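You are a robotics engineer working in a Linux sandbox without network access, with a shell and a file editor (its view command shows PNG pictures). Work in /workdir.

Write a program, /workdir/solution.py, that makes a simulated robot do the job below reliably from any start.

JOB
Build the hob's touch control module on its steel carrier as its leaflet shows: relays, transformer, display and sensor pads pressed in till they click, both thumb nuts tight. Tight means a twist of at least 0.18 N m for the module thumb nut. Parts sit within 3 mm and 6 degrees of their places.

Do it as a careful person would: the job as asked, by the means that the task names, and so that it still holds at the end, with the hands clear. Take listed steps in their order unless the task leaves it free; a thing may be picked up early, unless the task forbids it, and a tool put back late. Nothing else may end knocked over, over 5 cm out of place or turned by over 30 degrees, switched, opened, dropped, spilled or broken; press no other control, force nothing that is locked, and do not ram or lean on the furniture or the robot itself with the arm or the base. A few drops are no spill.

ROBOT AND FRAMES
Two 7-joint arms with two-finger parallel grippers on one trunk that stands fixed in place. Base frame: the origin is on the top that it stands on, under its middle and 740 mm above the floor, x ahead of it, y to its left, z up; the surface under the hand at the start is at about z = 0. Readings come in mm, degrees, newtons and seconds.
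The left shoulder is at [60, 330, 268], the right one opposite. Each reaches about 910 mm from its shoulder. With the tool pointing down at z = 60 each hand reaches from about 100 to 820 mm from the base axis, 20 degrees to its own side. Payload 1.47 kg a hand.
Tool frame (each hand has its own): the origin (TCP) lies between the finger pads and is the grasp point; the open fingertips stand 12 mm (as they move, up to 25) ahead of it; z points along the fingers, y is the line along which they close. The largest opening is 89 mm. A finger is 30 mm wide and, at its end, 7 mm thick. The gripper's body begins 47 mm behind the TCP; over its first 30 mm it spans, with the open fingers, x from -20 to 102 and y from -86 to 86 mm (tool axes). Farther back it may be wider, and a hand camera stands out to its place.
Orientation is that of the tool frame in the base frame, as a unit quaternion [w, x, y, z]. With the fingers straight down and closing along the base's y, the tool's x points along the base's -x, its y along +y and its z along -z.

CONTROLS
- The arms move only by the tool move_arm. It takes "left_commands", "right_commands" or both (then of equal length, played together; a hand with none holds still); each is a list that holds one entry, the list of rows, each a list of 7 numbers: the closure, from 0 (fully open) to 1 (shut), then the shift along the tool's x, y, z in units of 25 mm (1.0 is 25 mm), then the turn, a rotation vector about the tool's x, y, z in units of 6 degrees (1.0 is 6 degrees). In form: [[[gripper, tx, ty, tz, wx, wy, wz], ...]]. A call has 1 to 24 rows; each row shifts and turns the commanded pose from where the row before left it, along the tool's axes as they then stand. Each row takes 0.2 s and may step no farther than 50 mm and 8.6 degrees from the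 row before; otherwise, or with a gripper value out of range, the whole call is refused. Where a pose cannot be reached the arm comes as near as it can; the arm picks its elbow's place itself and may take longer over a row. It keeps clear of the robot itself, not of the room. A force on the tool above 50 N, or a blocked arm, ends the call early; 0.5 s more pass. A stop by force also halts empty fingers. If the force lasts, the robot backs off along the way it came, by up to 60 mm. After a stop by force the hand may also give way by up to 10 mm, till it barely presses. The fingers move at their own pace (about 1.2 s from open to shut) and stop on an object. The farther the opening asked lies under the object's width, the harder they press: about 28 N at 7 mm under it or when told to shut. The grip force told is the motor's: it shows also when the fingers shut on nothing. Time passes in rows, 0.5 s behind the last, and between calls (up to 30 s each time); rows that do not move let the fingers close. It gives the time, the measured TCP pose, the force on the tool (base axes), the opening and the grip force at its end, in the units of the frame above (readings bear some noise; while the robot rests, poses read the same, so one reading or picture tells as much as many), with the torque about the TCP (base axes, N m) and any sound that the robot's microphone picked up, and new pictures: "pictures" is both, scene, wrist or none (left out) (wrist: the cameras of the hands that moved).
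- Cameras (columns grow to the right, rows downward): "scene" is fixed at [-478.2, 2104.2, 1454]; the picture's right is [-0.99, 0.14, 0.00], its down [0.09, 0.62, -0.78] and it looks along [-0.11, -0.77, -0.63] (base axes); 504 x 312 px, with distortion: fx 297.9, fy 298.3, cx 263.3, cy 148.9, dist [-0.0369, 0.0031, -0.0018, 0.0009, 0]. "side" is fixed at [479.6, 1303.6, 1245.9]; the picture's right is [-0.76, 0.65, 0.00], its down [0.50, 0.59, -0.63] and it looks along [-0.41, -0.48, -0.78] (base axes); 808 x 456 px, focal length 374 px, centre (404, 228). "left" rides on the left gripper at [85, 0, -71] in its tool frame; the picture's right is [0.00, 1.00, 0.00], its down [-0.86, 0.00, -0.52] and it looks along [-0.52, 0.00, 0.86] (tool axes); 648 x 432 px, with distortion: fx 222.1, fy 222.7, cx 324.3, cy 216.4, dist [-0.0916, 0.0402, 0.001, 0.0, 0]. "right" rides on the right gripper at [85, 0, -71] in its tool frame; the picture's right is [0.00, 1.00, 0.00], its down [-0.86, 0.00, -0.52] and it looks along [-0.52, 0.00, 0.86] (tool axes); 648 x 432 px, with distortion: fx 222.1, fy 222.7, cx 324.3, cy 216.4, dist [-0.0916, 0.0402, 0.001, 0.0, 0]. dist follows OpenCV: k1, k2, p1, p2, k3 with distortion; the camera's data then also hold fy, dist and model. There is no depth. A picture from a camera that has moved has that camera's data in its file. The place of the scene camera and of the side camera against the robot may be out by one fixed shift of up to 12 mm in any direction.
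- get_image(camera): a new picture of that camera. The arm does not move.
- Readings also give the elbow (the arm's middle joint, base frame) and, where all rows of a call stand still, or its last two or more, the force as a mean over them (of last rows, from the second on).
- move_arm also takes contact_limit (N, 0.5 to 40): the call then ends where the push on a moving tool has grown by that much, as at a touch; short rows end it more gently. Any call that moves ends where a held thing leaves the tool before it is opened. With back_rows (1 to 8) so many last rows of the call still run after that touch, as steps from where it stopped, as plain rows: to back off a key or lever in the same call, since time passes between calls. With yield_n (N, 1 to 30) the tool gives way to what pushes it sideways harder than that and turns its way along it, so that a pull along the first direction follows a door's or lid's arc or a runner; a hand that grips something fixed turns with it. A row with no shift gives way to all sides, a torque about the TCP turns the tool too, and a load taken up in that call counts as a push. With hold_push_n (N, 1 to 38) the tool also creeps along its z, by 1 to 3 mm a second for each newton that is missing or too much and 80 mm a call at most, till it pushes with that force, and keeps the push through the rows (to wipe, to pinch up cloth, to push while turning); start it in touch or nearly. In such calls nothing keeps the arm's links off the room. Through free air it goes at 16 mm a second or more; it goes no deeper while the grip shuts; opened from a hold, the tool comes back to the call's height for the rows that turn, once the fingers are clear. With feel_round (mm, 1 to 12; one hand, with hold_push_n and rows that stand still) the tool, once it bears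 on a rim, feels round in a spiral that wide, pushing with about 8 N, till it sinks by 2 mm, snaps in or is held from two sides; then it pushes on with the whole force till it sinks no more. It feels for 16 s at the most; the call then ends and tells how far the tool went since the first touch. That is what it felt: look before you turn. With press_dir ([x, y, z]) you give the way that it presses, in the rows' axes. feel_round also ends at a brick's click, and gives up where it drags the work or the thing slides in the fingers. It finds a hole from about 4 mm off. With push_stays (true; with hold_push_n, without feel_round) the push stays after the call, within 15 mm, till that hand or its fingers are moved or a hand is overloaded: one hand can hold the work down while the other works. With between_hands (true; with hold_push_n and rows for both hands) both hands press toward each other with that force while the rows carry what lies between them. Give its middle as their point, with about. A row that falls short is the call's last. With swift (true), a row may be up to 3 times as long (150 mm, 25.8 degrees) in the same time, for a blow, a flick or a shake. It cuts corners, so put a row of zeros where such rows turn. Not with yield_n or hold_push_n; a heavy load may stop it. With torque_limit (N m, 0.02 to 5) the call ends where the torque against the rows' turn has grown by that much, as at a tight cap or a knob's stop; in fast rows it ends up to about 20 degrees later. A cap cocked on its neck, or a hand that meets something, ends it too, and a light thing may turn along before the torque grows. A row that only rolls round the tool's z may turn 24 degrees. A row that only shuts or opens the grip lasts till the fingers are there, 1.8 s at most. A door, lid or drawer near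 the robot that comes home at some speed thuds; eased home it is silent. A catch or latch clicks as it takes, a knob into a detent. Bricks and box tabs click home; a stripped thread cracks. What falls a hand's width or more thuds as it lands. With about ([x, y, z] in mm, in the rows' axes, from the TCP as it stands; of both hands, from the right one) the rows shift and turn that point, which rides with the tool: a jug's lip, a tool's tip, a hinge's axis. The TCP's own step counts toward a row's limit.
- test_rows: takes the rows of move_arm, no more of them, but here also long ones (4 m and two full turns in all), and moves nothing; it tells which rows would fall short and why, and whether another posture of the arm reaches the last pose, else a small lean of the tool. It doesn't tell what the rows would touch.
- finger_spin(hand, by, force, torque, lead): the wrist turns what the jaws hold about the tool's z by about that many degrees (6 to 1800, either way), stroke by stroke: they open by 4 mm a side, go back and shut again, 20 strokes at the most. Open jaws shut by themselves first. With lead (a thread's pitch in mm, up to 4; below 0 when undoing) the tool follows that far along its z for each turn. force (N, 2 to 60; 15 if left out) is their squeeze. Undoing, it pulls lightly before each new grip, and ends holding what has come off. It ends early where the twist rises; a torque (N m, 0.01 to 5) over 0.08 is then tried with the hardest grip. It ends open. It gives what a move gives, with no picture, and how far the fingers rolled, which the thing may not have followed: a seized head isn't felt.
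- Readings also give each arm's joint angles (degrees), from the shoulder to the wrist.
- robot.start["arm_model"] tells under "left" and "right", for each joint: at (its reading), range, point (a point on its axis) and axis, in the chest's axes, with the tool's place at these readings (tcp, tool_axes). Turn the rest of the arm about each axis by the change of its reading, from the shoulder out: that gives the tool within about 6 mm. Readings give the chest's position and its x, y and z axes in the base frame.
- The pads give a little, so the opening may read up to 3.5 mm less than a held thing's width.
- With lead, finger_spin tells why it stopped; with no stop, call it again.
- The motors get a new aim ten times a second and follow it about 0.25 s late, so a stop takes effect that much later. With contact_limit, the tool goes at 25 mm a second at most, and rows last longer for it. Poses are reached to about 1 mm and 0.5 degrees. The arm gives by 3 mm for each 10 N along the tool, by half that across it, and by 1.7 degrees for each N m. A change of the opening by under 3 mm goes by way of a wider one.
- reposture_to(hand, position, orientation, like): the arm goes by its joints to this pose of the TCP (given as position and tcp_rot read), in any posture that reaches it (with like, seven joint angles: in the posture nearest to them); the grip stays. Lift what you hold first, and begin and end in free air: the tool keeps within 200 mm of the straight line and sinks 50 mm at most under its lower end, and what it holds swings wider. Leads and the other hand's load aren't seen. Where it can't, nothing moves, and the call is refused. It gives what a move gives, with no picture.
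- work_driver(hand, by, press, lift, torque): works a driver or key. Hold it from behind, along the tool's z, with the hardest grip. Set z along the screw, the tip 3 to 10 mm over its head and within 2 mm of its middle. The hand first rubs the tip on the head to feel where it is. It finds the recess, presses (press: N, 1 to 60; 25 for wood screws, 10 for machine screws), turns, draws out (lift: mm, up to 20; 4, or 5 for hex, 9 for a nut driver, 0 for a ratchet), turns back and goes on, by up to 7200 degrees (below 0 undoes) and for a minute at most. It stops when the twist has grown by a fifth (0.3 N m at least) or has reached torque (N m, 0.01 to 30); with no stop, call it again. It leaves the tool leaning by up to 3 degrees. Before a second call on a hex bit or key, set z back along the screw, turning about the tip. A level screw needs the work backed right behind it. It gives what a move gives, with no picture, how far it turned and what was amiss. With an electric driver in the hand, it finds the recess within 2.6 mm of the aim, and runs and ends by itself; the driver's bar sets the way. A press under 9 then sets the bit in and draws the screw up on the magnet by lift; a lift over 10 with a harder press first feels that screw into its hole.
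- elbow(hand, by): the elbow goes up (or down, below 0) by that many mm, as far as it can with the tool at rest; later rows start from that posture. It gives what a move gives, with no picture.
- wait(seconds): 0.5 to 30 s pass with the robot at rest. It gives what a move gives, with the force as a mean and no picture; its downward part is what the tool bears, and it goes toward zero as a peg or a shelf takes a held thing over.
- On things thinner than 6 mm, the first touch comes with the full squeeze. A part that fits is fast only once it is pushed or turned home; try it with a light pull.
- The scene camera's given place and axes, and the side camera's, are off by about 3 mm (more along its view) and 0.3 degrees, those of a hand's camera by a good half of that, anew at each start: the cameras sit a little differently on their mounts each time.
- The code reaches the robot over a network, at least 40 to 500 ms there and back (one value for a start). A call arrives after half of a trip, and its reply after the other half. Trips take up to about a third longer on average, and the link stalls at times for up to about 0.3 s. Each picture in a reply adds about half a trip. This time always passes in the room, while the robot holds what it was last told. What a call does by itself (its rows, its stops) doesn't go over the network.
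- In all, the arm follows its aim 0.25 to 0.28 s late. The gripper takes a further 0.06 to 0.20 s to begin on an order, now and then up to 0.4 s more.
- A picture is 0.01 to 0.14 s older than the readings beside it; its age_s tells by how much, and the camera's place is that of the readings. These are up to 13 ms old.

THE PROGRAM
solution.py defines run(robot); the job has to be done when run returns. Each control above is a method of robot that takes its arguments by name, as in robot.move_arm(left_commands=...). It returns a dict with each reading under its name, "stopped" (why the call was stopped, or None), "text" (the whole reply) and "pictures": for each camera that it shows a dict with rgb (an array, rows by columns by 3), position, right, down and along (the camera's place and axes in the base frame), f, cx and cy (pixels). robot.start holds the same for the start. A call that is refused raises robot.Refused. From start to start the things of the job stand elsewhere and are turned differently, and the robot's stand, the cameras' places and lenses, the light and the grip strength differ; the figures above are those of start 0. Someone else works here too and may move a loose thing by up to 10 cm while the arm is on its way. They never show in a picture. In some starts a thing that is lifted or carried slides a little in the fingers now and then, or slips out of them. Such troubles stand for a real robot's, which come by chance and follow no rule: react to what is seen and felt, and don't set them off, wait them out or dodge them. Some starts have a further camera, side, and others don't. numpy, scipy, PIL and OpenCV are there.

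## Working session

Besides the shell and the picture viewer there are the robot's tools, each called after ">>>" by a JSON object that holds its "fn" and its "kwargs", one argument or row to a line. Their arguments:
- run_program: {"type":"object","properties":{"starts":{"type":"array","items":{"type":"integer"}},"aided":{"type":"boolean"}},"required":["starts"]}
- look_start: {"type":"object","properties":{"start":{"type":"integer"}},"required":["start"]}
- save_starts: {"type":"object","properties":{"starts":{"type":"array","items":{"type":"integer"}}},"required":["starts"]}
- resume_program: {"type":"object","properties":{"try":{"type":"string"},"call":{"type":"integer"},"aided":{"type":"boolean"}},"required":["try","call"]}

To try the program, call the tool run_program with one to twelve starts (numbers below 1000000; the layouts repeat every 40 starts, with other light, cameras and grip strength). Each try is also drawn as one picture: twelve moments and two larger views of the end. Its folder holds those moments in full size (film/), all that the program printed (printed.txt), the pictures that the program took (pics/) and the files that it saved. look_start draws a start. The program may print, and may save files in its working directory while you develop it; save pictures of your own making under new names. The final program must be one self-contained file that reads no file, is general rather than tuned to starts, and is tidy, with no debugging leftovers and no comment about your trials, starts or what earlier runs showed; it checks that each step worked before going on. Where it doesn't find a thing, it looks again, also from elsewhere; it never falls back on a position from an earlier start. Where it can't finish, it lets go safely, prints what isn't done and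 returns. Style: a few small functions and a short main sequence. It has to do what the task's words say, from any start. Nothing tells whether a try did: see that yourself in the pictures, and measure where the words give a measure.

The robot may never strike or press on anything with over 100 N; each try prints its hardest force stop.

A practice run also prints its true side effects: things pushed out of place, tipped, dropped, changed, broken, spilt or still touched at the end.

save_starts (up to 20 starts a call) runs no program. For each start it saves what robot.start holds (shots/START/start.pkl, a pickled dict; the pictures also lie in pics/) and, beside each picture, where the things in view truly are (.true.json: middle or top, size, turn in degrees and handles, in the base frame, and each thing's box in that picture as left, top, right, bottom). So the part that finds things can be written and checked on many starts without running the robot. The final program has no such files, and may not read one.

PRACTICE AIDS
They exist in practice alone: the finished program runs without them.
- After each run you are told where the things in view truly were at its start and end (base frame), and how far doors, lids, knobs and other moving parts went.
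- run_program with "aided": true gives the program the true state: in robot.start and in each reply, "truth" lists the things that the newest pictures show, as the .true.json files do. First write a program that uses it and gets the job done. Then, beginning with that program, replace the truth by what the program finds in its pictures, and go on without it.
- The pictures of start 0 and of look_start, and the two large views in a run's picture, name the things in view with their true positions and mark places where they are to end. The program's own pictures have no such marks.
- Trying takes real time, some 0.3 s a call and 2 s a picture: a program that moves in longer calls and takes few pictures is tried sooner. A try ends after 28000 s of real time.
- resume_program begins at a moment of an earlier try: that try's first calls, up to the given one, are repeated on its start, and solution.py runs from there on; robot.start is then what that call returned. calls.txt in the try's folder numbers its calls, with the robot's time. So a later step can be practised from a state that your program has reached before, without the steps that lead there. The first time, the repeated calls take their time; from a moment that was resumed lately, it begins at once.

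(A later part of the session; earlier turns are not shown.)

```bash
cd /workdir; ls; wc -l src/*.py dev/*.py
```

```text
dev
pics
runs
shots
solution.py
src
start0
   80 src/a_geometry.py
  127 src/b_hand.py
  186 src/c_arm.py
  218 src/d_view.py
  111 src/e_kinds.py
  169 src/f_find.py
  134 src/g_cell.py
   17 dev/alltruth.py
  101 dev/base.py
   37 dev/calib1.py
   66 dev/collect.py
   21 dev/dims.py
  106 dev/edge.py
   37 dev/evalparts.py
   20 dev/exp.py
   41 dev/kin.py
   11 dev/mont.py
   25 dev/room.py
   10 dev/showpk.py
   21 dev/vis.py
   38 dev/x.py
   39 dev/xs.py
 1615 total
```

```bash
cd /workdir; cat src/a_geometry.py src/b_hand.py src/c_arm.py
```

```text
"""Builds the hob's touch control module on its steel carrier, in the order of the leaflet.

Lengths are in mm and angles in degrees. A pose is a 4 x 4 matrix, in the base frame unless said otherwise.
"""
from dataclasses import dataclass
from functools import cached_property, lru_cache
from itertools import islice, product

import cv2
import numpy as np
from numpy.linalg import inv, norm
from scipy.optimize import least_squares
from scipy.spatial.transform import Rotation


class Trouble(Exception):
    """A step did not work out."""


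# ---------------------------------------------------------------- geometry

def pose(at=(0, 0, 0), turn=np.eye(3)):
    result = np.eye(4)
    result[:3, :3], result[:3, 3] = turn, at
    return result


def spin(vector):
    return Rotation.from_rotvec(vector, degrees=True).as_matrix()


def spin_vector(turn):
    return Rotation.from_matrix(turn).as_rotvec(degrees=True)


def flat(x, y, z, yaw=0):
    return pose((x, y, z), spin((0, 0, yaw)))


def raised(frame, by):
    return flat(0, 0, by) @ frame


def apply(frame, points):
    return np.asarray(points, float) @ frame[:3, :3].T + frame[:3, 3]


def yaw_of(frame):
    return np.degrees(np.arctan2(frame[1, 0], frame[0, 0]))


def tilt_of(frame):
    return np.degrees(np.arccos(np.clip(frame[2, 2], -1, 1)))


def pointing_down(yaw, lean=0):
    """Tool axes. At yaw 0 the camera is on the robot's side; a lean above 0 raises the camera's side."""
    return spin((0, 0, yaw)) @ spin((0, lean + 180, 0))


def box(size, at=(0, 0, 0)):
    """Corners of a box that stands on the given point."""
    return np.array([[x, y, z] for x in (-.5, .5) for y in (-.5, .5) for z in (0, 1)]) * size + at


def drum(width, height, at=(0, 0, 0)):
    """Corners of an upright cylinder that stands on the given point."""
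    angles = np.radians(np.arange(0, 360, 15))
    levels = (0, height) if height else (0,)
    return np.array([[np.cos(a) * width / 2, np.sin(a) * width / 2, z] for a in angles for z in levels]) + at


def skin(solid, step):
    """Points all over the box that bounds a solid."""
    low, high = solid.min(0), solid.max(0)
    grid = np.stack(np.meshgrid(*[np.linspace(a, b, int((b - a) / step) + 2) for a, b in zip(low, high)]), -1)
    grid = grid.reshape(-1, 3)
    return grid[((grid == low) | (grid == high)).any(1)]


# ---------------------------------------------------------------- the hand and the table

WIDEST = 89
CAMERA = pose((85, 0, -71), spin((0, -31.13, 0)) @ spin((0, 0, 90)))


def fingertip(gap):
    """How far the fingertips stand ahead of the TCP."""
    return np.sqrt(55 ** 2 - ((gap - 16) / 2) ** 2) - 29.7


def finger_solids(gap):
    end = fingertip(gap)
    pieces = ((31, 7, 18, 18), (32, 13, 30, 47), (36, 40, 37, 75))
    return [box((40, 120 + gap * .6, 35), (0, 0, -82))] + [
        box((wide, thick, long), (0, side * (gap + thick) / 2, end - back))
        for wide, thick, long, back in pieces for side in (-1, 1)]


def hand_points(gap, step):
    body = [box((40, 30, 40), (88, 0, -104)), box((76, 104, 95), (0, 0, -155)), box((24, 36, 38), (-44, 0, -121)),
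            box((80, 80, 130), (0, 0, -285))]
    return np.vstack([skin(solid, step) for solid in finger_solids(gap)] + [skin(solid, 2 * step) for solid in body])


class Relief:
    """The height of whatever stands on the table, on a grid."""
    CORNER, CELL, SHAPE = np.array([-200, -900]), 1.5, (640, 1200)

    def __init__(self, things, margin):
        self.heights = np.zeros(self.SHAPE, np.float32)
        solids = [apply(thing.pose, solid) for thing in things for solid in thing.solids]
        for solid in sorted(solids, key=lambda corners: corners[:, 2].max()):
            rim = cv2.convexHull(np.round(self.cells(solid)).astype(np.int32))
            cv2.fillConvexPoly(self.heights, rim[..., ::-1].copy(), float(solid[:, 2].max()))
        size = 2 * round(margin / self.CELL) + 1
        self.heights = cv2.dilate(self.heights, cv2.getStructuringElement(cv2.MORPH_ELLIPSE, (size, size)))

    def cells(self, points):
        return (points[..., :2] - self.CORNER) / self.CELL

    def under(self, points):
        cells = np.clip(np.round(self.cells(points)).astype(int), 0, np.array(self.SHAPE) - 1)
        return self.heights[cells[..., 0], cells[..., 1]]

    def clearance(self, points):
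        return (points[..., 2] - self.under(points)).min(-1)


@dataclass
class Room:
    """The wall on the right and the foot of the leaflet, which leans back; also the trunk's pole with its bracket."""
    wall: float
    front: float

    def clearance(self, points):
        x, y, z = np.moveaxis(points, -1, 0)
        leaflet = (self.front + 0.51 * np.minimum(z, 380) - x) * 0.89
        bracket = norm(np.maximum([x - 75, np.abs(y) - 28, z - 108], 0), axis=0)
        return np.min([y - self.wall, leaflet, bracket, np.hypot(x + 45, y) - 28], 0)


class Chain:
    """An arm's kinematics, for many postures at once."""

    def __init__(self, start, name):
        model, chest = start["arm_model"][name], np.array(start["chest position"])
        self.rest, self.limits = np.array(model["at"]), np.array(model["range"])
        self.axes = np.array(model["axis"]) / norm(model["axis"], axis=1, keepdims=True)
        self.points = np.array(model["point"]) + chest
        self.tool = pose(np.array(model["tcp"]) + chest, np.array(model["tool_axes"]).T)
        self.base = self.points[0] * (1, 1, 0)

    def forward(self, postures):
        """The tool's place and axes, and a point on each joint's axis with that axis."""
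        cross = np.cross(np.eye(3), self.axes[:, None])
        angles = np.radians(postures - self.rest)[..., None, None]
        turns = np.eye(3) + np.sin(angles) * cross + (1 - np.cos(angles)) * (cross @ cross)
        turn, shift, points, axes = np.tile(np.eye(3), (len(postures), 1, 1)), 0, [], []
        for joint in range(7):
            points.append(turn @ self.points[joint] + shift)
            axes.append(turn @ self.axes[joint])
            turn = turn @ turns[:, joint]
            shift = points[-1] - turn @ self.points[joint]
        return turn @ self.tool[:3, 3] + shift, turn @ self.tool[:3, :3], np.stack(points, 1), np.stack(axes, 1)

    def guesses(self, tool):
        wrist = apply(tool, (0, 0, -247)) - self.base
        bearing = np.degrees(np.arctan2(wrist[1], wrist[0])) * np.sign(self.axes[0, 2])
        return np.array([[bearing - swivel, shoulder, swivel, 130, roll, pitch, 0]
                         for swivel in range(-90, 91, 30) for shoulder in (-30, 25)
                         for roll, pitch in ((0, 60), (0, -50), (90, 60), (-90, 60))], float)

    def inverse(self, tool, postures):
        """Those postures that reach the pose, each found from one of the given ones, and which these were."""
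        for _ in range(20):
            place, turn, points, axes = self.forward(postures)
            twist = np.radians(spin_vector(tool[:3, :3] @ turn.transpose(0, 2, 1)))
            error = np.hstack([(tool[:3, 3] - place) / 300, twist])
            if np.abs(error).max() < 2e-3:
                break
            effect = np.concatenate([np.cross(axes, place[:, None] - points) / 300, axes], 2)
            weights = np.linalg.solve(effect.transpose(0, 2, 1) @ effect + 1e-3 * np.eye(6), error[..., None])
            step = np.degrees(effect @ weights)[..., 0]
            postures = postures + step / np.maximum(1, np.abs(step).max(1, keepdims=True) / 40)
        return postures, np.abs(error).max(1) < 4e-3

    def slack(self, postures):
        return np.minimum(postures - self.limits[:, 0], self.limits[:, 1] - postures).min(1)

    def balls(self, postures, gap):
        """Middles and radii of balls that cover the arm, three to a rod, from the column out to the knuckles."""
        place, turn, points, axes = self.forward(postures)
        shoulder, top, elbow, wrist, flange = (points[:, joint] for joint in (1, 2, 3, 5, 6))
        x, y, z = turn.transpose(2, 0, 1)
        up, plate, across = (top - shoulder) * .43, axes[:, 1] * 85, y * (20 + gap / 4)
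        forearm = wrist - axes[:, 4] * 190 * np.sign(((wrist - elbow) * axes[:, 4]).sum(1, keepdims=True))
        rods = ((shoulder * (1, 1, .15), shoulder * (1, 1, .75), 48), (shoulder, shoulder + plate, 52),
                (shoulder + plate, shoulder + plate + up, 46), (shoulder + up, top, 52),
                (elbow + axes[:, 3] * 20, elbow - axes[:, 3] * 65, 50), (elbow - axes[:, 3] * 65, forearm - axes[:, 3] * 65, 50),
                (forearm, wrist - axes[:, 5] * 45, 52), (wrist + axes[:, 5] * 20, flange - z * 97, 44),
                (flange - z * 50, place - z * 105, 50), (place - z * 85 + x * 88, place - z * 105 + x * 40, 22),
                (place - z * 70 + across, place - z * 70 - across, 42))
        middles = [a + share * (b - a) for a, b, _ in rods for share in (0, .5, 1)]
        return np.stack(middles, 1), np.repeat([radius for *_, radius in rods], 3)


# ---------------------------------------------------------------- moving an arm

TRAVEL_HEIGHT = 92
RESTS = {"left": (-80, 30, 0, 40, 0, 80, 0), "right": (80, -5, -70, 50, 0, 90, 0)}


def above(tool, gap, load=()):
    """The pose raised till the hand and its load are at the height of travel."""
    lowest = apply(tool, [*hand_points(gap, 100), *load])[:, 2].min()
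    return raised(tool, max(0, TRAVEL_HEIGHT + 6 - lowest))


class Arm:
    def __init__(self, cell, name):
        self.cell, self.name = cell, name
        self.chain = Chain(cell.robot.start, name)
        self.rest, self.aim, self.grip = np.array(RESTS[name], float), self.pose, 0.0
        self.load = np.zeros((0, 3))
        self.mount, self.offsets = np.zeros(6), []

    def read(self, key):
        return np.array(self.cell.reply[f"{self.name}_{key}"], float)

    @property
    def pose(self):
        return pose(self.read("position"), Rotation.from_quat(np.roll(self.read("tcp_rot"), -1)).as_matrix())

    @property
    def joints(self):
        return self.read("joint angles")

    @property
    def gap(self):
        return float(self.read("finger_gap"))

    @property
    def parked(self):
        return np.abs(self.joints - self.rest).max() < 10

    @property
    def other(self):
        return next(arm for arm in self.cell.arms if arm is not self)

    def clearance(self, postures, other_posture):
        """How far the arm stays from the room and from the robot itself."""
        middles, radii = self.chain.balls(postures, self.gap)
        others = np.broadcast_to(self.other.chain.balls(other_posture[None], WIDEST)[0], middles.shape)

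        def apart(mine, theirs, among):
            gaps = norm(middles[:, mine, None] - among[:, None, theirs], axis=-1) - radii[mine, None] - radii[theirs]
            return gaps.min((1, 2))

        room = np.minimum((self.cell.room.clearance(middles) - radii)[:, 6:].min(1) - 8,
                          (middles[..., 2] - radii)[:, 12:22].min(1) - 80)
        return room, np.minimum(apart(np.s_[12:], np.s_[:], others), apart(np.s_[20:], np.s_[:12], middles))

    def plan(self, *tools):
        """Postures for the first pose from which the others can be reached too, with their costs, the best first."""
        postures, good = self.chain.inverse(tools[0], np.vstack([self.chain.guesses(tools[0]), self.joints]))
        first = postures = (postures[good] + 180) % 360 - 180
        strain = np.zeros(len(first))
        for tool in tools:
            if len(first) == 0:
                return []
            postures, reached = self.chain.inverse(tool, postures)
            (room, body), slack = self.clearance(postures, self.other.rest), self.chain.slack(postures)
            elbow = self.chain.forward(postures)[2][:, 3, 2]
            strain = np.maximum(strain, np.maximum(0, 40 - room) / 10 + np.maximum(0, 35 - body) / 8
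                                + np.maximum(0, 25 - slack) / 5 + np.maximum(0, 32 - np.abs(postures[:, 5])) / 10
                                + (600 - elbow) / 100 + np.abs(postures[:, 4]) / 100 + np.abs(postures[:, 2]) / 200)
            good = reached & (room > 0) & (body > 0) & (slack > 4)
            first, postures, strain = first[good], postures[good], strain[good]
        return sorted(zip(strain + np.abs(first - self.joints).sum(1) / 500, first), key=lambda plan: plan[0])

    def cost(self, *tools):
        return min((cost for cost, _ in self.plan(*tools)), default=np.inf)

    def margins(self, postures):
        """By how much the arm, the hand and its load keep clear of everything, each with its margin taken off."""
        place, turn = self.chain.forward(postures)[:2]
        hand = place[:, None] + np.vstack([hand_points(self.gap, 100), self.load]) @ turn.transpose(0, 2, 1)
        room, body = self.clearance(postures, self.other.joints)
        return np.stack([room - 10, body - 15, self.cell.room.clearance(hand).min(1) - 20,
                         hand[..., 2].min(1) - TRAVEL_HEIGHT], 1)

    def ways(self, end):
        """Series of postures that lead to the given one through free air, the direct one first."""
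        start, chance = self.joints, np.random.default_rng(0)
        least = np.minimum(self.margins(np.array([start, end])).min(0) - 2, 0)
        for spread in np.linspace(0, 40, 300):
            between = start + (end - start) * chance.uniform(.2, .8) + chance.normal(size=7) * spread
            way = [start, between, end] if spread else [start, end]
            postures = np.vstack([np.linspace(a, b, 25) for a, b in zip(way, way[1:])])
            if self.chain.slack(between[None])[0] > 3 and all(
                    (self.margins(some) >= least).all() for some in (postures[4::8], postures)):
                yield way

    def legs(self, start, end):
        """Cuts a move of the joints into legs on which the tool keeps near the straight line."""
        places = self.chain.forward(np.linspace(start, end, 15))[0]
        bulge = norm(places - np.linspace(places[0], places[-1], 15), axis=1).max()
        if bulge < 130 and places[:, 2].min() > min(places[0, 2], places[-1, 2]) - 30:
            return [end]
        return self.legs(start, (start + end) / 2) + self.legs((start + end) / 2, end)

    def reposture(self, posture):
        place, turn = (values[0] for values in self.chain.forward(posture[None])[:2])
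        self.cell.reply = self.cell.robot.reposture_to(
            hand=self.name, position=place.tolist(), like=posture.tolist(),
            orientation=np.roll(Rotation.from_matrix(turn).as_quat(), 1).tolist())
        self.aim = self.pose if self.cell.reply["stopped"] else pose(place, turn)
        if self.cell.reply["stopped"]:
            raise Trouble(f"the {self.name} arm was stopped on its way")

    def swing(self, posture):
        """Goes to a posture by the joints. Tells whether there was a way."""
        for attempt in range(2):
            way = next(islice(self.ways(posture), attempt, None), None)
            try:
                for start, end in zip(way or (), (way or ())[1:]):
                    for leg in self.legs(start, end):
                        self.reposture(leg)
                return way is not None
            except self.cell.robot.Refused:
                continue
        return False

    def park(self):
        if not self.parked and not self.swing(self.rest):
            raise Trouble(f"the {self.name} arm found no way to its rest")

    def travel(self, tool, *then):
        """Goes to a pose in free air, in a posture that suits the poses that are to follow. Tells whether it could."""
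        self.other.park()
        tried = []
        for _, posture in self.plan(tool, *then):
            if len(tried) < 4 and all(np.abs(posture - other).max() > 20 for other in tried):
                if self.swing(posture):
                    return True
                tried.append(posture)
        return False

    def play(self, rows, **options):
        rows = [[self.grip, *map(float, row)] for row in rows]
        reply = self.cell.reply = self.cell.robot.move_arm(**{f"{self.name}_commands": [rows]}, **options)
        if reply["stopped"] or "hold_push_n" in options:
            self.aim = self.pose
        return reply

    def move(self, tool, step=30, **options):
        """Goes straight to a pose. Tells whether it got there without a stop."""
        shift, twist = tool[:3, 3] - self.aim[:3, 3], spin_vector(self.aim[:3, :3].T @ tool[:3, :3])
        count = int(max(norm(shift) / step, norm(twist) / 8)) + 1
        rows = [np.r_[(self.aim[:3, :3] @ spin(twist * row / count)).T @ shift / 25, twist / 6] / count
                for row in range(count)] + [np.zeros(6)]
        self.aim = tool
        return not any(self.play(rows[row:row + 24], **options)["stopped"] for row in range(0, len(rows), 24))

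    def shift(self, by, **options):
        return self.move(flat(*by) @ self.aim, **options)

    def jaws(self, gap):
        self.grip = float(np.clip(1 - gap / WIDEST, 0, 1))
        self.play([np.zeros(6)])

    def press(self, force, **options):
        return self.play(np.zeros((4, 6)), hold_push_n=force, **options)

    def lift(self):
        """Goes straight up, till the hand and its load are above everything on the table."""
        tool = above(self.aim, self.gap, self.load)
        return tool[2, 3] < self.aim[2, 3] + 2 or self.move(tool)

    def view(self):
        """The picture that came with the last reply."""
        picture = self.cell.reply["pictures"][self.name]
        given = pose(picture["position"], np.stack([picture[axis] for axis in ("right", "down", "along")], 1))
        given[:3, :3] = Rotation.from_matrix(given[:3, :3]).as_matrix()
        self.offsets.append((given @ inv(CAMERA) - self.pose)[:3, 3])
        return View(picture, pose(-np.mean(self.offsets, 0)) @ given @ inv(CAMERA), self.gap, self.mount)

    def look(self):
        self.play([np.zeros(6)], pictures="wrist")
        return self.view()
```

```bash
cd /workdir; cat src/d_view.py src/e_kinds.py
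```

```text
# ---------------------------------------------------------------- pictures and outlines

WOOD = (-.42, .03, -.7)


@lru_cache
def mounted_camera(*mount):
    return CAMERA @ pose(mount[:3], spin(mount[3:]))


def opened(mask, size):
    kernel = np.ones((size, size), np.uint8)
    return cv2.dilate(cv2.erode(mask.astype(np.uint8), kernel), kernel, anchor=((size - 1) // 2,) * 2) > 0


def is_wood(blue, green, light):
    return (-.4 < blue) & (blue < .17) & (np.abs(green) < .12)


def is_mat(blue, green, light):
    return (.62 < blue) & (blue < .92) & (np.abs(green) < .06)


def is_blue(blue, green, light):
    return (blue > .92) | (blue > .5) & (green < -.07)


def is_yellow(blue, green, light):
    return (blue < -.4) & (green > .15)


def is_grey(blue, green, light):
    return (blue < .7) & (green < .15)


def is_black(blue, green, light):
    return (np.abs(blue - .4) < .2) & (np.abs(green) < .12) & (light < -.4)


def is_brown(blue, green, light):
    return (blue < -.3) & (green < .2)


def is_green(blue, green, light):
    return (blue > .35) & (green > .2)


def is_not_blue(blue, green, light):
    return blue < .8


def hidden(eye, frame, solids, points, grow):
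    """Which points lie behind the boxes that bound the given solids."""
    eye = apply(inv(frame), eye)
    sight = apply(inv(frame), points) - eye + 1e-9
    behind = np.zeros(len(points), bool)
    for solid in solids:
        low, high = (solid.min(0) - grow - eye) / sight, (solid.max(0) + grow - eye) / sight
        enter, leave = np.minimum(low, high).max(1), np.maximum(low, high).min(1)
        behind |= (enter < leave) & (enter < .998) & (leave > 0)
    return behind


class View:
    """A picture from a hand's camera. The mount, a correction of the camera's place, is shared with the arm."""

    def __init__(self, picture, tool, gap, mount):
        self.image, self.tool, self.gap, self.mount = picture["rgb"].astype(np.float32), tool, gap, mount
        self.matrix = np.array([[picture["f"], 0, picture["cx"] - .5], [0, picture["fy"], picture["cy"] - .5], [0, 0, 1]])
        self.distortion = np.array(picture["dist"], float)

    @cached_property
    def tones(self):
        """How much bluer, greener and lighter than the table's wood each pixel is, as logarithms."""
        colours = np.log(cv2.GaussianBlur(self.image, (0, 0), .6) + 4)
        white = np.median(colours[405:, 260:390], (0, 1))
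        red, green, blue = np.moveaxis(colours - white, -1, 0)
        tones = np.stack([blue - red, green - (red + blue) / 2, (red + green + blue) / 3], -1)
        wood = tones[(np.abs(tones - WOOD) < (.22, .08, 1.2)).all(-1)]
        return tones - np.median(np.vstack([wood, [WOOD] * 500]), 0).astype(np.float32)

    @cached_property
    def foreground(self):
        """What is neither wood nor mat."""
        return opened(~opened(self.where(is_wood), 3) & ~opened(self.where(is_mat), 3), 4)

    @cached_property
    def black(self):
        """What is far darker than its surroundings."""
        light = np.clip(128 + 40 * self.tones[..., 2], 0, 255).astype(np.uint8)
        return opened(light < cv2.medianBlur(light, 101) - 36.0, 5)

    @cached_property
    def ground(self):
        """Where each pixel's ray meets the table's plane."""
        rays = self.rays(np.stack(np.meshgrid(np.arange(1.5, 648, 4), np.arange(1.5, 432, 4)), -1)).reshape(108, 162, 3)
        return cv2.resize(self.eye + rays * self.eye[2] / np.maximum(-rays[..., 2:], 1e-3), (648, 432))

    @cached_property
    def clear(self):
        """Which pixels the gripper leaves free."""
        frame = np.zeros(self.image.shape[:2], bool)
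        frame[2:372, 2:-2] = True
        return frame & ~self.covered(self.tool, [skin(solid, 12) for solid in finger_solids(self.gap)], 0)

    def where(self, test):
        return test(*np.moveaxis(self.tones, -1, 0))

    def covered(self, frame, solids, grow):
        """The pixels on which the solids show."""
        mask = np.zeros(self.image.shape[:2], np.uint8)
        for solid in solids:
            cv2.fillConvexPoly(mask, cv2.convexHull(np.round(self.project(apply(frame, solid))).astype(np.int32)), 1)
        return cv2.dilate(mask, np.ones((2 * grow + 1,) * 2)) > 0

    def pick(self, image, points):
        """The image's values where the points show; zero outside it."""
        pixels = self.project(points).astype(np.float32)
        return cv2.remap(image.astype(np.float32), pixels[..., 0], pixels[..., 1], cv2.INTER_LINEAR)

    @property
    def camera(self):
        return self.tool @ mounted_camera(*self.mount)

    @property
    def eye(self):
        return self.camera[:3, 3]

    def project(self, points):
        seen = apply(inv(self.camera), points)
        xy = seen[..., :2] / np.maximum(seen[..., 2:], 1)
        r2 = np.minimum((xy ** 2).sum(-1, keepdims=True), 9)
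        k1, k2, p1, p2, k3 = self.distortion
        xy = xy * (1 + r2 * (k1 + r2 * (k2 + r2 * k3)) + 2 * (xy @ [p2, p1])[..., None]) + r2 * [p2, p1]
        return xy * np.diag(self.matrix)[:2] + self.matrix[:2, 2]

    def rays(self, pixels):
        pixels = np.array(pixels, float).reshape(-1, 1, 2)
        xy = cv2.undistortPointsIter(pixels, self.matrix, self.distortion, None, None, (3, 40, 1e-6))[:, 0]
        return np.c_[xy, np.ones(len(xy))] @ self.camera[:3, :3].T

    def sample(self, pixels, image=None):
        pixels = pixels.astype(np.float32)
        return cv2.remap(self.image if image is None else image, pixels[..., 0], pixels[..., 1],
                         cv2.INTER_CUBIC, borderMode=cv2.BORDER_REPLICATE)

    def shows(self, points):
        pixels = self.project(points)
        inside = (pixels > 4).all(1) & (pixels < (643, 372)).all(1)
        return inside & ~hidden(self.eye, self.tool, finger_solids(self.gap), points, 1.5)

    def outline(self, frame, solids, blockers=()):
        """Points along the visible outlines of the solids, in their frame, and the normals there in the picture."""
        rims = [solid[cv2.convexHull(self.project(apply(frame, solid)).astype(np.float32), returnPoints=False)[:, 0]]
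                for solid in solids]
        starts, ways = np.vstack(rims), np.vstack([np.roll(rim, -1, 0) - rim for rim in rims])
        along = self.project(apply(frame, starts + ways)) - self.project(apply(frame, starts))
        lengths = norm(along, axis=1)
        counts = np.clip(lengths / 3, lengths > .8, 25).astype(int)
        sides = np.repeat(np.arange(len(counts)), counts)
        shares = (np.arange(len(sides)) - (np.cumsum(counts) - counts)[sides] + .5) / counts[sides]
        points = starts[sides] + shares[:, None] * ways[sides]
        places, owners = apply(frame, points), np.repeat(np.arange(len(rims)), [len(rim) for rim in rims])[sides]
        seen = self.shows(places)
        for index, solid in enumerate(solids):
            if np.ptp(solid, axis=0).all():
                seen &= ~hidden(self.eye, frame, [solid], places, -.1) | (owners == index)
        for thing in blockers:
            seen &= ~hidden(self.eye, thing.pose, thing.solids, places, .5)
        return points[seen], (along[sides, ::-1] * (1, -1) / lengths[sides, None])[seen]

    def edges(self, pixels, normals, reach):
        """The nearest strong edge across each pixel, and whether there is one."""
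        steps = np.arange(-reach - 1, reach + 1.01, .25)
        colours = self.sample(pixels[:, None] + steps[:, None] * normals[:, None])
        slopes, steps = norm(colours[:, 4:] - colours[:, :-4], axis=2), steps[3:-3]
        peaks = (slopes[:, 1:-1] >= slopes[:, :-2]) & (slopes[:, 1:-1] > slopes[:, 2:])
        best = np.argmax(peaks * slopes[:, 1:-1] * np.exp(-.5 * (steps / reach) ** 2), 1)
        before, top, after = (slopes[np.arange(len(best)), best + k] for k in range(3))
        finer = np.clip((before - after) / np.minimum(2 * (before - 2 * top + after), -1e-6), -1, 1)
        return pixels + (steps[best] + finer / 4)[:, None] * normals, peaks.any(1) & (top > 5)


def fit(views, frame, solids, slack, reaches=(4, 2.5, 1.5, 1.5), axes=np.eye(3), blockers=(), calibrate=False):
    """Moves the solids' outlines onto the edges in the views. Gives the pose and the share of outline that fits.

    The slack says how far the pose may be off along and about the axes. With calibrate, the mount is fitted too.
    """
    mount, values = views[0].mount.copy(), np.zeros(12 if calibrate else 6)

    def moved(values):
        if calibrate:
            views[0].mount[:] = mount + values[6:] * (2, 2, 3, .25, .25, .25)
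        change = values[:6] * slack
        return pose(frame[:3, 3] + axes @ change[:3], spin(axes @ change[3:]) @ frame[:3, :3])

    def misses(values):
        now = moved(values)
        return np.concatenate([((view.project(apply(now, points)) - edges) * normals).sum(1)
                               for view, points, edges, normals in matches])

    for reach in reaches:
        now, matches, total = moved(values), [], 0
        for view in views:
            points, normals = view.outline(now, solids, blockers)
            if len(points):
                edges, found = view.edges(view.project(apply(now, points)), normals, reach)
                matches.append((view, points[found], edges[found], normals[found]))
                total += len(points)
        if total < 12:
            return moved(0 * values), 0.0
        errors, step = misses(values), 0 * values
        slopes = np.stack([(misses(values + .01 * unit) - errors) / .01 for unit in np.eye(len(values))])
        for _ in range(8):
            weighted = slopes / (1 + ((errors + step @ slopes) / (.2 * reach + .1)) ** 2)
            step = -np.linalg.solve(weighted @ slopes.T + np.eye(len(values)), weighted @ errors + values)
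        values = values + step
    return moved(values), np.exp(-.5 * (misses(values) / .5) ** 2).sum() / total
# ---------------------------------------------------------------- the things of the job

@dataclass(eq=False)
class Kind:
    """A kind of thing. Its frame lies in the middle of its underside.

    solids, lines: its convex pieces, and flat outlines that show on them
    colour:        the test that its pixels pass
    twins:         the turns that leave its shape as it is
    mark:          (face, reader) for what tells the twins apart; the reader gives 1 or more where it is plain
    """
    name: str
    solids: list
    lines: tuple = ()
    colour: callable = is_not_blue
    twins: tuple = ((0, 0, 0),)
    mark: tuple = ()

    @cached_property
    def corners(self):
        return np.vstack(self.solids)

    @cached_property
    def middle(self):
        return (self.corners.min(0) + self.corners.max(0)) / 2

    @cached_property
    def outlines(self):
        return [*self.solids, *self.lines]


@dataclass(eq=False)
class Thing:
    kind: Kind
    pose: np.ndarray

    @property
    def solids(self):
        return self.kind.solids

    @property
    def middle(self):
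        return apply(self.pose, self.kind.middle)

    def turned(self, vector):
        middle = self.kind.middle
        return Thing(self.kind, self.pose @ pose(middle, spin(vector)) @ pose(-middle))


def faces(solid):
    return [solid[solid[:, axis] == bound[axis]] for axis in range(3) for bound in (solid.min(0), solid.max(0))]


def rings(widths, heights, xs=(0,)):
    return [drum(width, 0, (x, 0, height)) for width in widths for height in heights for x in xs]


def read_label(tones):
    """The relay's rating is printed in white, above its middle."""
    above, on, below = (tones([(x, -10.7, z) for x in range(-5, 6)])[:, 0].mean() for z in (17.5, 14, 10))
    return ((above + below) / 2 - on) / .15


def read_hole(tones):
    """The pad has a hole in its underside."""
    return (tones(drum(9, 0))[:, 2].min() - tones(drum(1.2, 0))[:, 2].mean()) / .15


def read_digits(tones):
    return -tones([(x, y, 14) for x in range(-15, 16, 2) for y in (-3, 0, 3)])[:, 1].mean() / .1


def read_coil(tones):
    return (tones([(0, -9, 20.4), (0, 9, 20.4)])[:, 1].mean() - tones([(-10, 0, 24), (10, 0, 24)])[:, 1].mean()) / .3


def read_terminal(tones):
    return -tones([(x, -40, 24) for x in range(-100, -39, 3)])[:, 0].mean() / .3


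def read_pegs(tones):
    return (.7 - tones([(-90, 80, 20), (-30, 80, 20)])[:, 0].max()) / .2


UP, HALF_TURN, BOX_TURNS = (0, 0, 1), ((0, 0, 0), (0, 0, 180)), ((0, 0, 0), (0, 0, 180), (180, 0, 0), (0, 180, 0))
STUDS, RELAY_PLACES, PAD_PLACES = (-104, 104), (-75, -45, -15, 15), (-70, -35, 70)

RELAY = Kind("relay", [box((15.4, 21.4, 20))], faces(box((15.4, 21.4, 20))), is_blue, BOX_TURNS, ((0, -1, 0), read_label))
TRANSFORMER = Kind("transformer", [box((31.5, 27.5, 6)), box((31.5, 10.3, 18), (0, 0, 6)), box((18, 25.2, 12), (0, 0, 8.4))],
                   [box((31.5, 10.3, 0), (0, 0, 24))], mark=(UP, read_coil))
SPACER = Kind("spacer", [drum(15, 30)], rings((6.6, 15), (0, 30)), is_grey)
NUT = Kind("thumb nut", [drum(26.3, 9, (0, 0, 5)), drum(12.5, 5)], rings([6.4], (0, 14)) + rings([26.3], (5, 14)), is_yellow)
DISPLAY = Kind("display", [box((40, 18, 14))], [box((37, 15, 0), (0, 0, 14)), *faces(box((40, 18, 14)))[:4]], is_grey,
               BOX_TURNS[::2], (UP, read_digits))
PAD = Kind("sensor pad", [drum(15.6, 15)], rings([15.6], (0, 15)), is_grey, BOX_TURNS[::2], ((0, 0, -1), read_hole))

CARRIER = Kind("carrier", [box((249.5, 67.3, 3), (0, 0, 12)), box((269, 89.5, 12)), box((69.5, 12, 12), (-70, -38, 12)),
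                           *(drum(5.8, 59, (x, 0, 15)) for x in STUDS)], (), is_black, HALF_TURN, (UP, read_terminal))
POWER_BOARD = Kind("power board", [box((240, 56, 3)), box((36.6, 32.6, 4), (60, 0, 3)),
                                   *(box((20.6, 26.6, 4), (x, 0, 3)) for x in RELAY_PLACES)],
                   rings([15], [3], STUDS), is_brown, HALF_TURN)
TOUCH_BOARD = Kind("touch board", [box((240, 56, 3)), box((44.6, 22.6, 4), (18, 0, 3))],
                   rings([15], [3], STUDS) + rings([21], [3], PAD_PLACES), is_green, HALF_TURN)
MAT = Kind("mat", [box((238, 218, 1), (0, 0, 8)), box((250, 230, 8)), *(drum(5, 12, (x, 80, 9)) for x in (-90, -30))],
           (), is_mat, HALF_TURN, (UP, read_pegs))
RACK = Kind("rack", [box((290, 245, 12)), *(box((16, 200, 12), (x, 0, 12)) for x in (-60, 60))])
COLUMN = Kind("column", [drum(128, 14), drum(92, 90)])
POLE = Kind("pole", [drum(102, 60), box((135, 56, 48), (8, 0, 60))])
MAT_TOP, RACK_TOP = 9, 24
```

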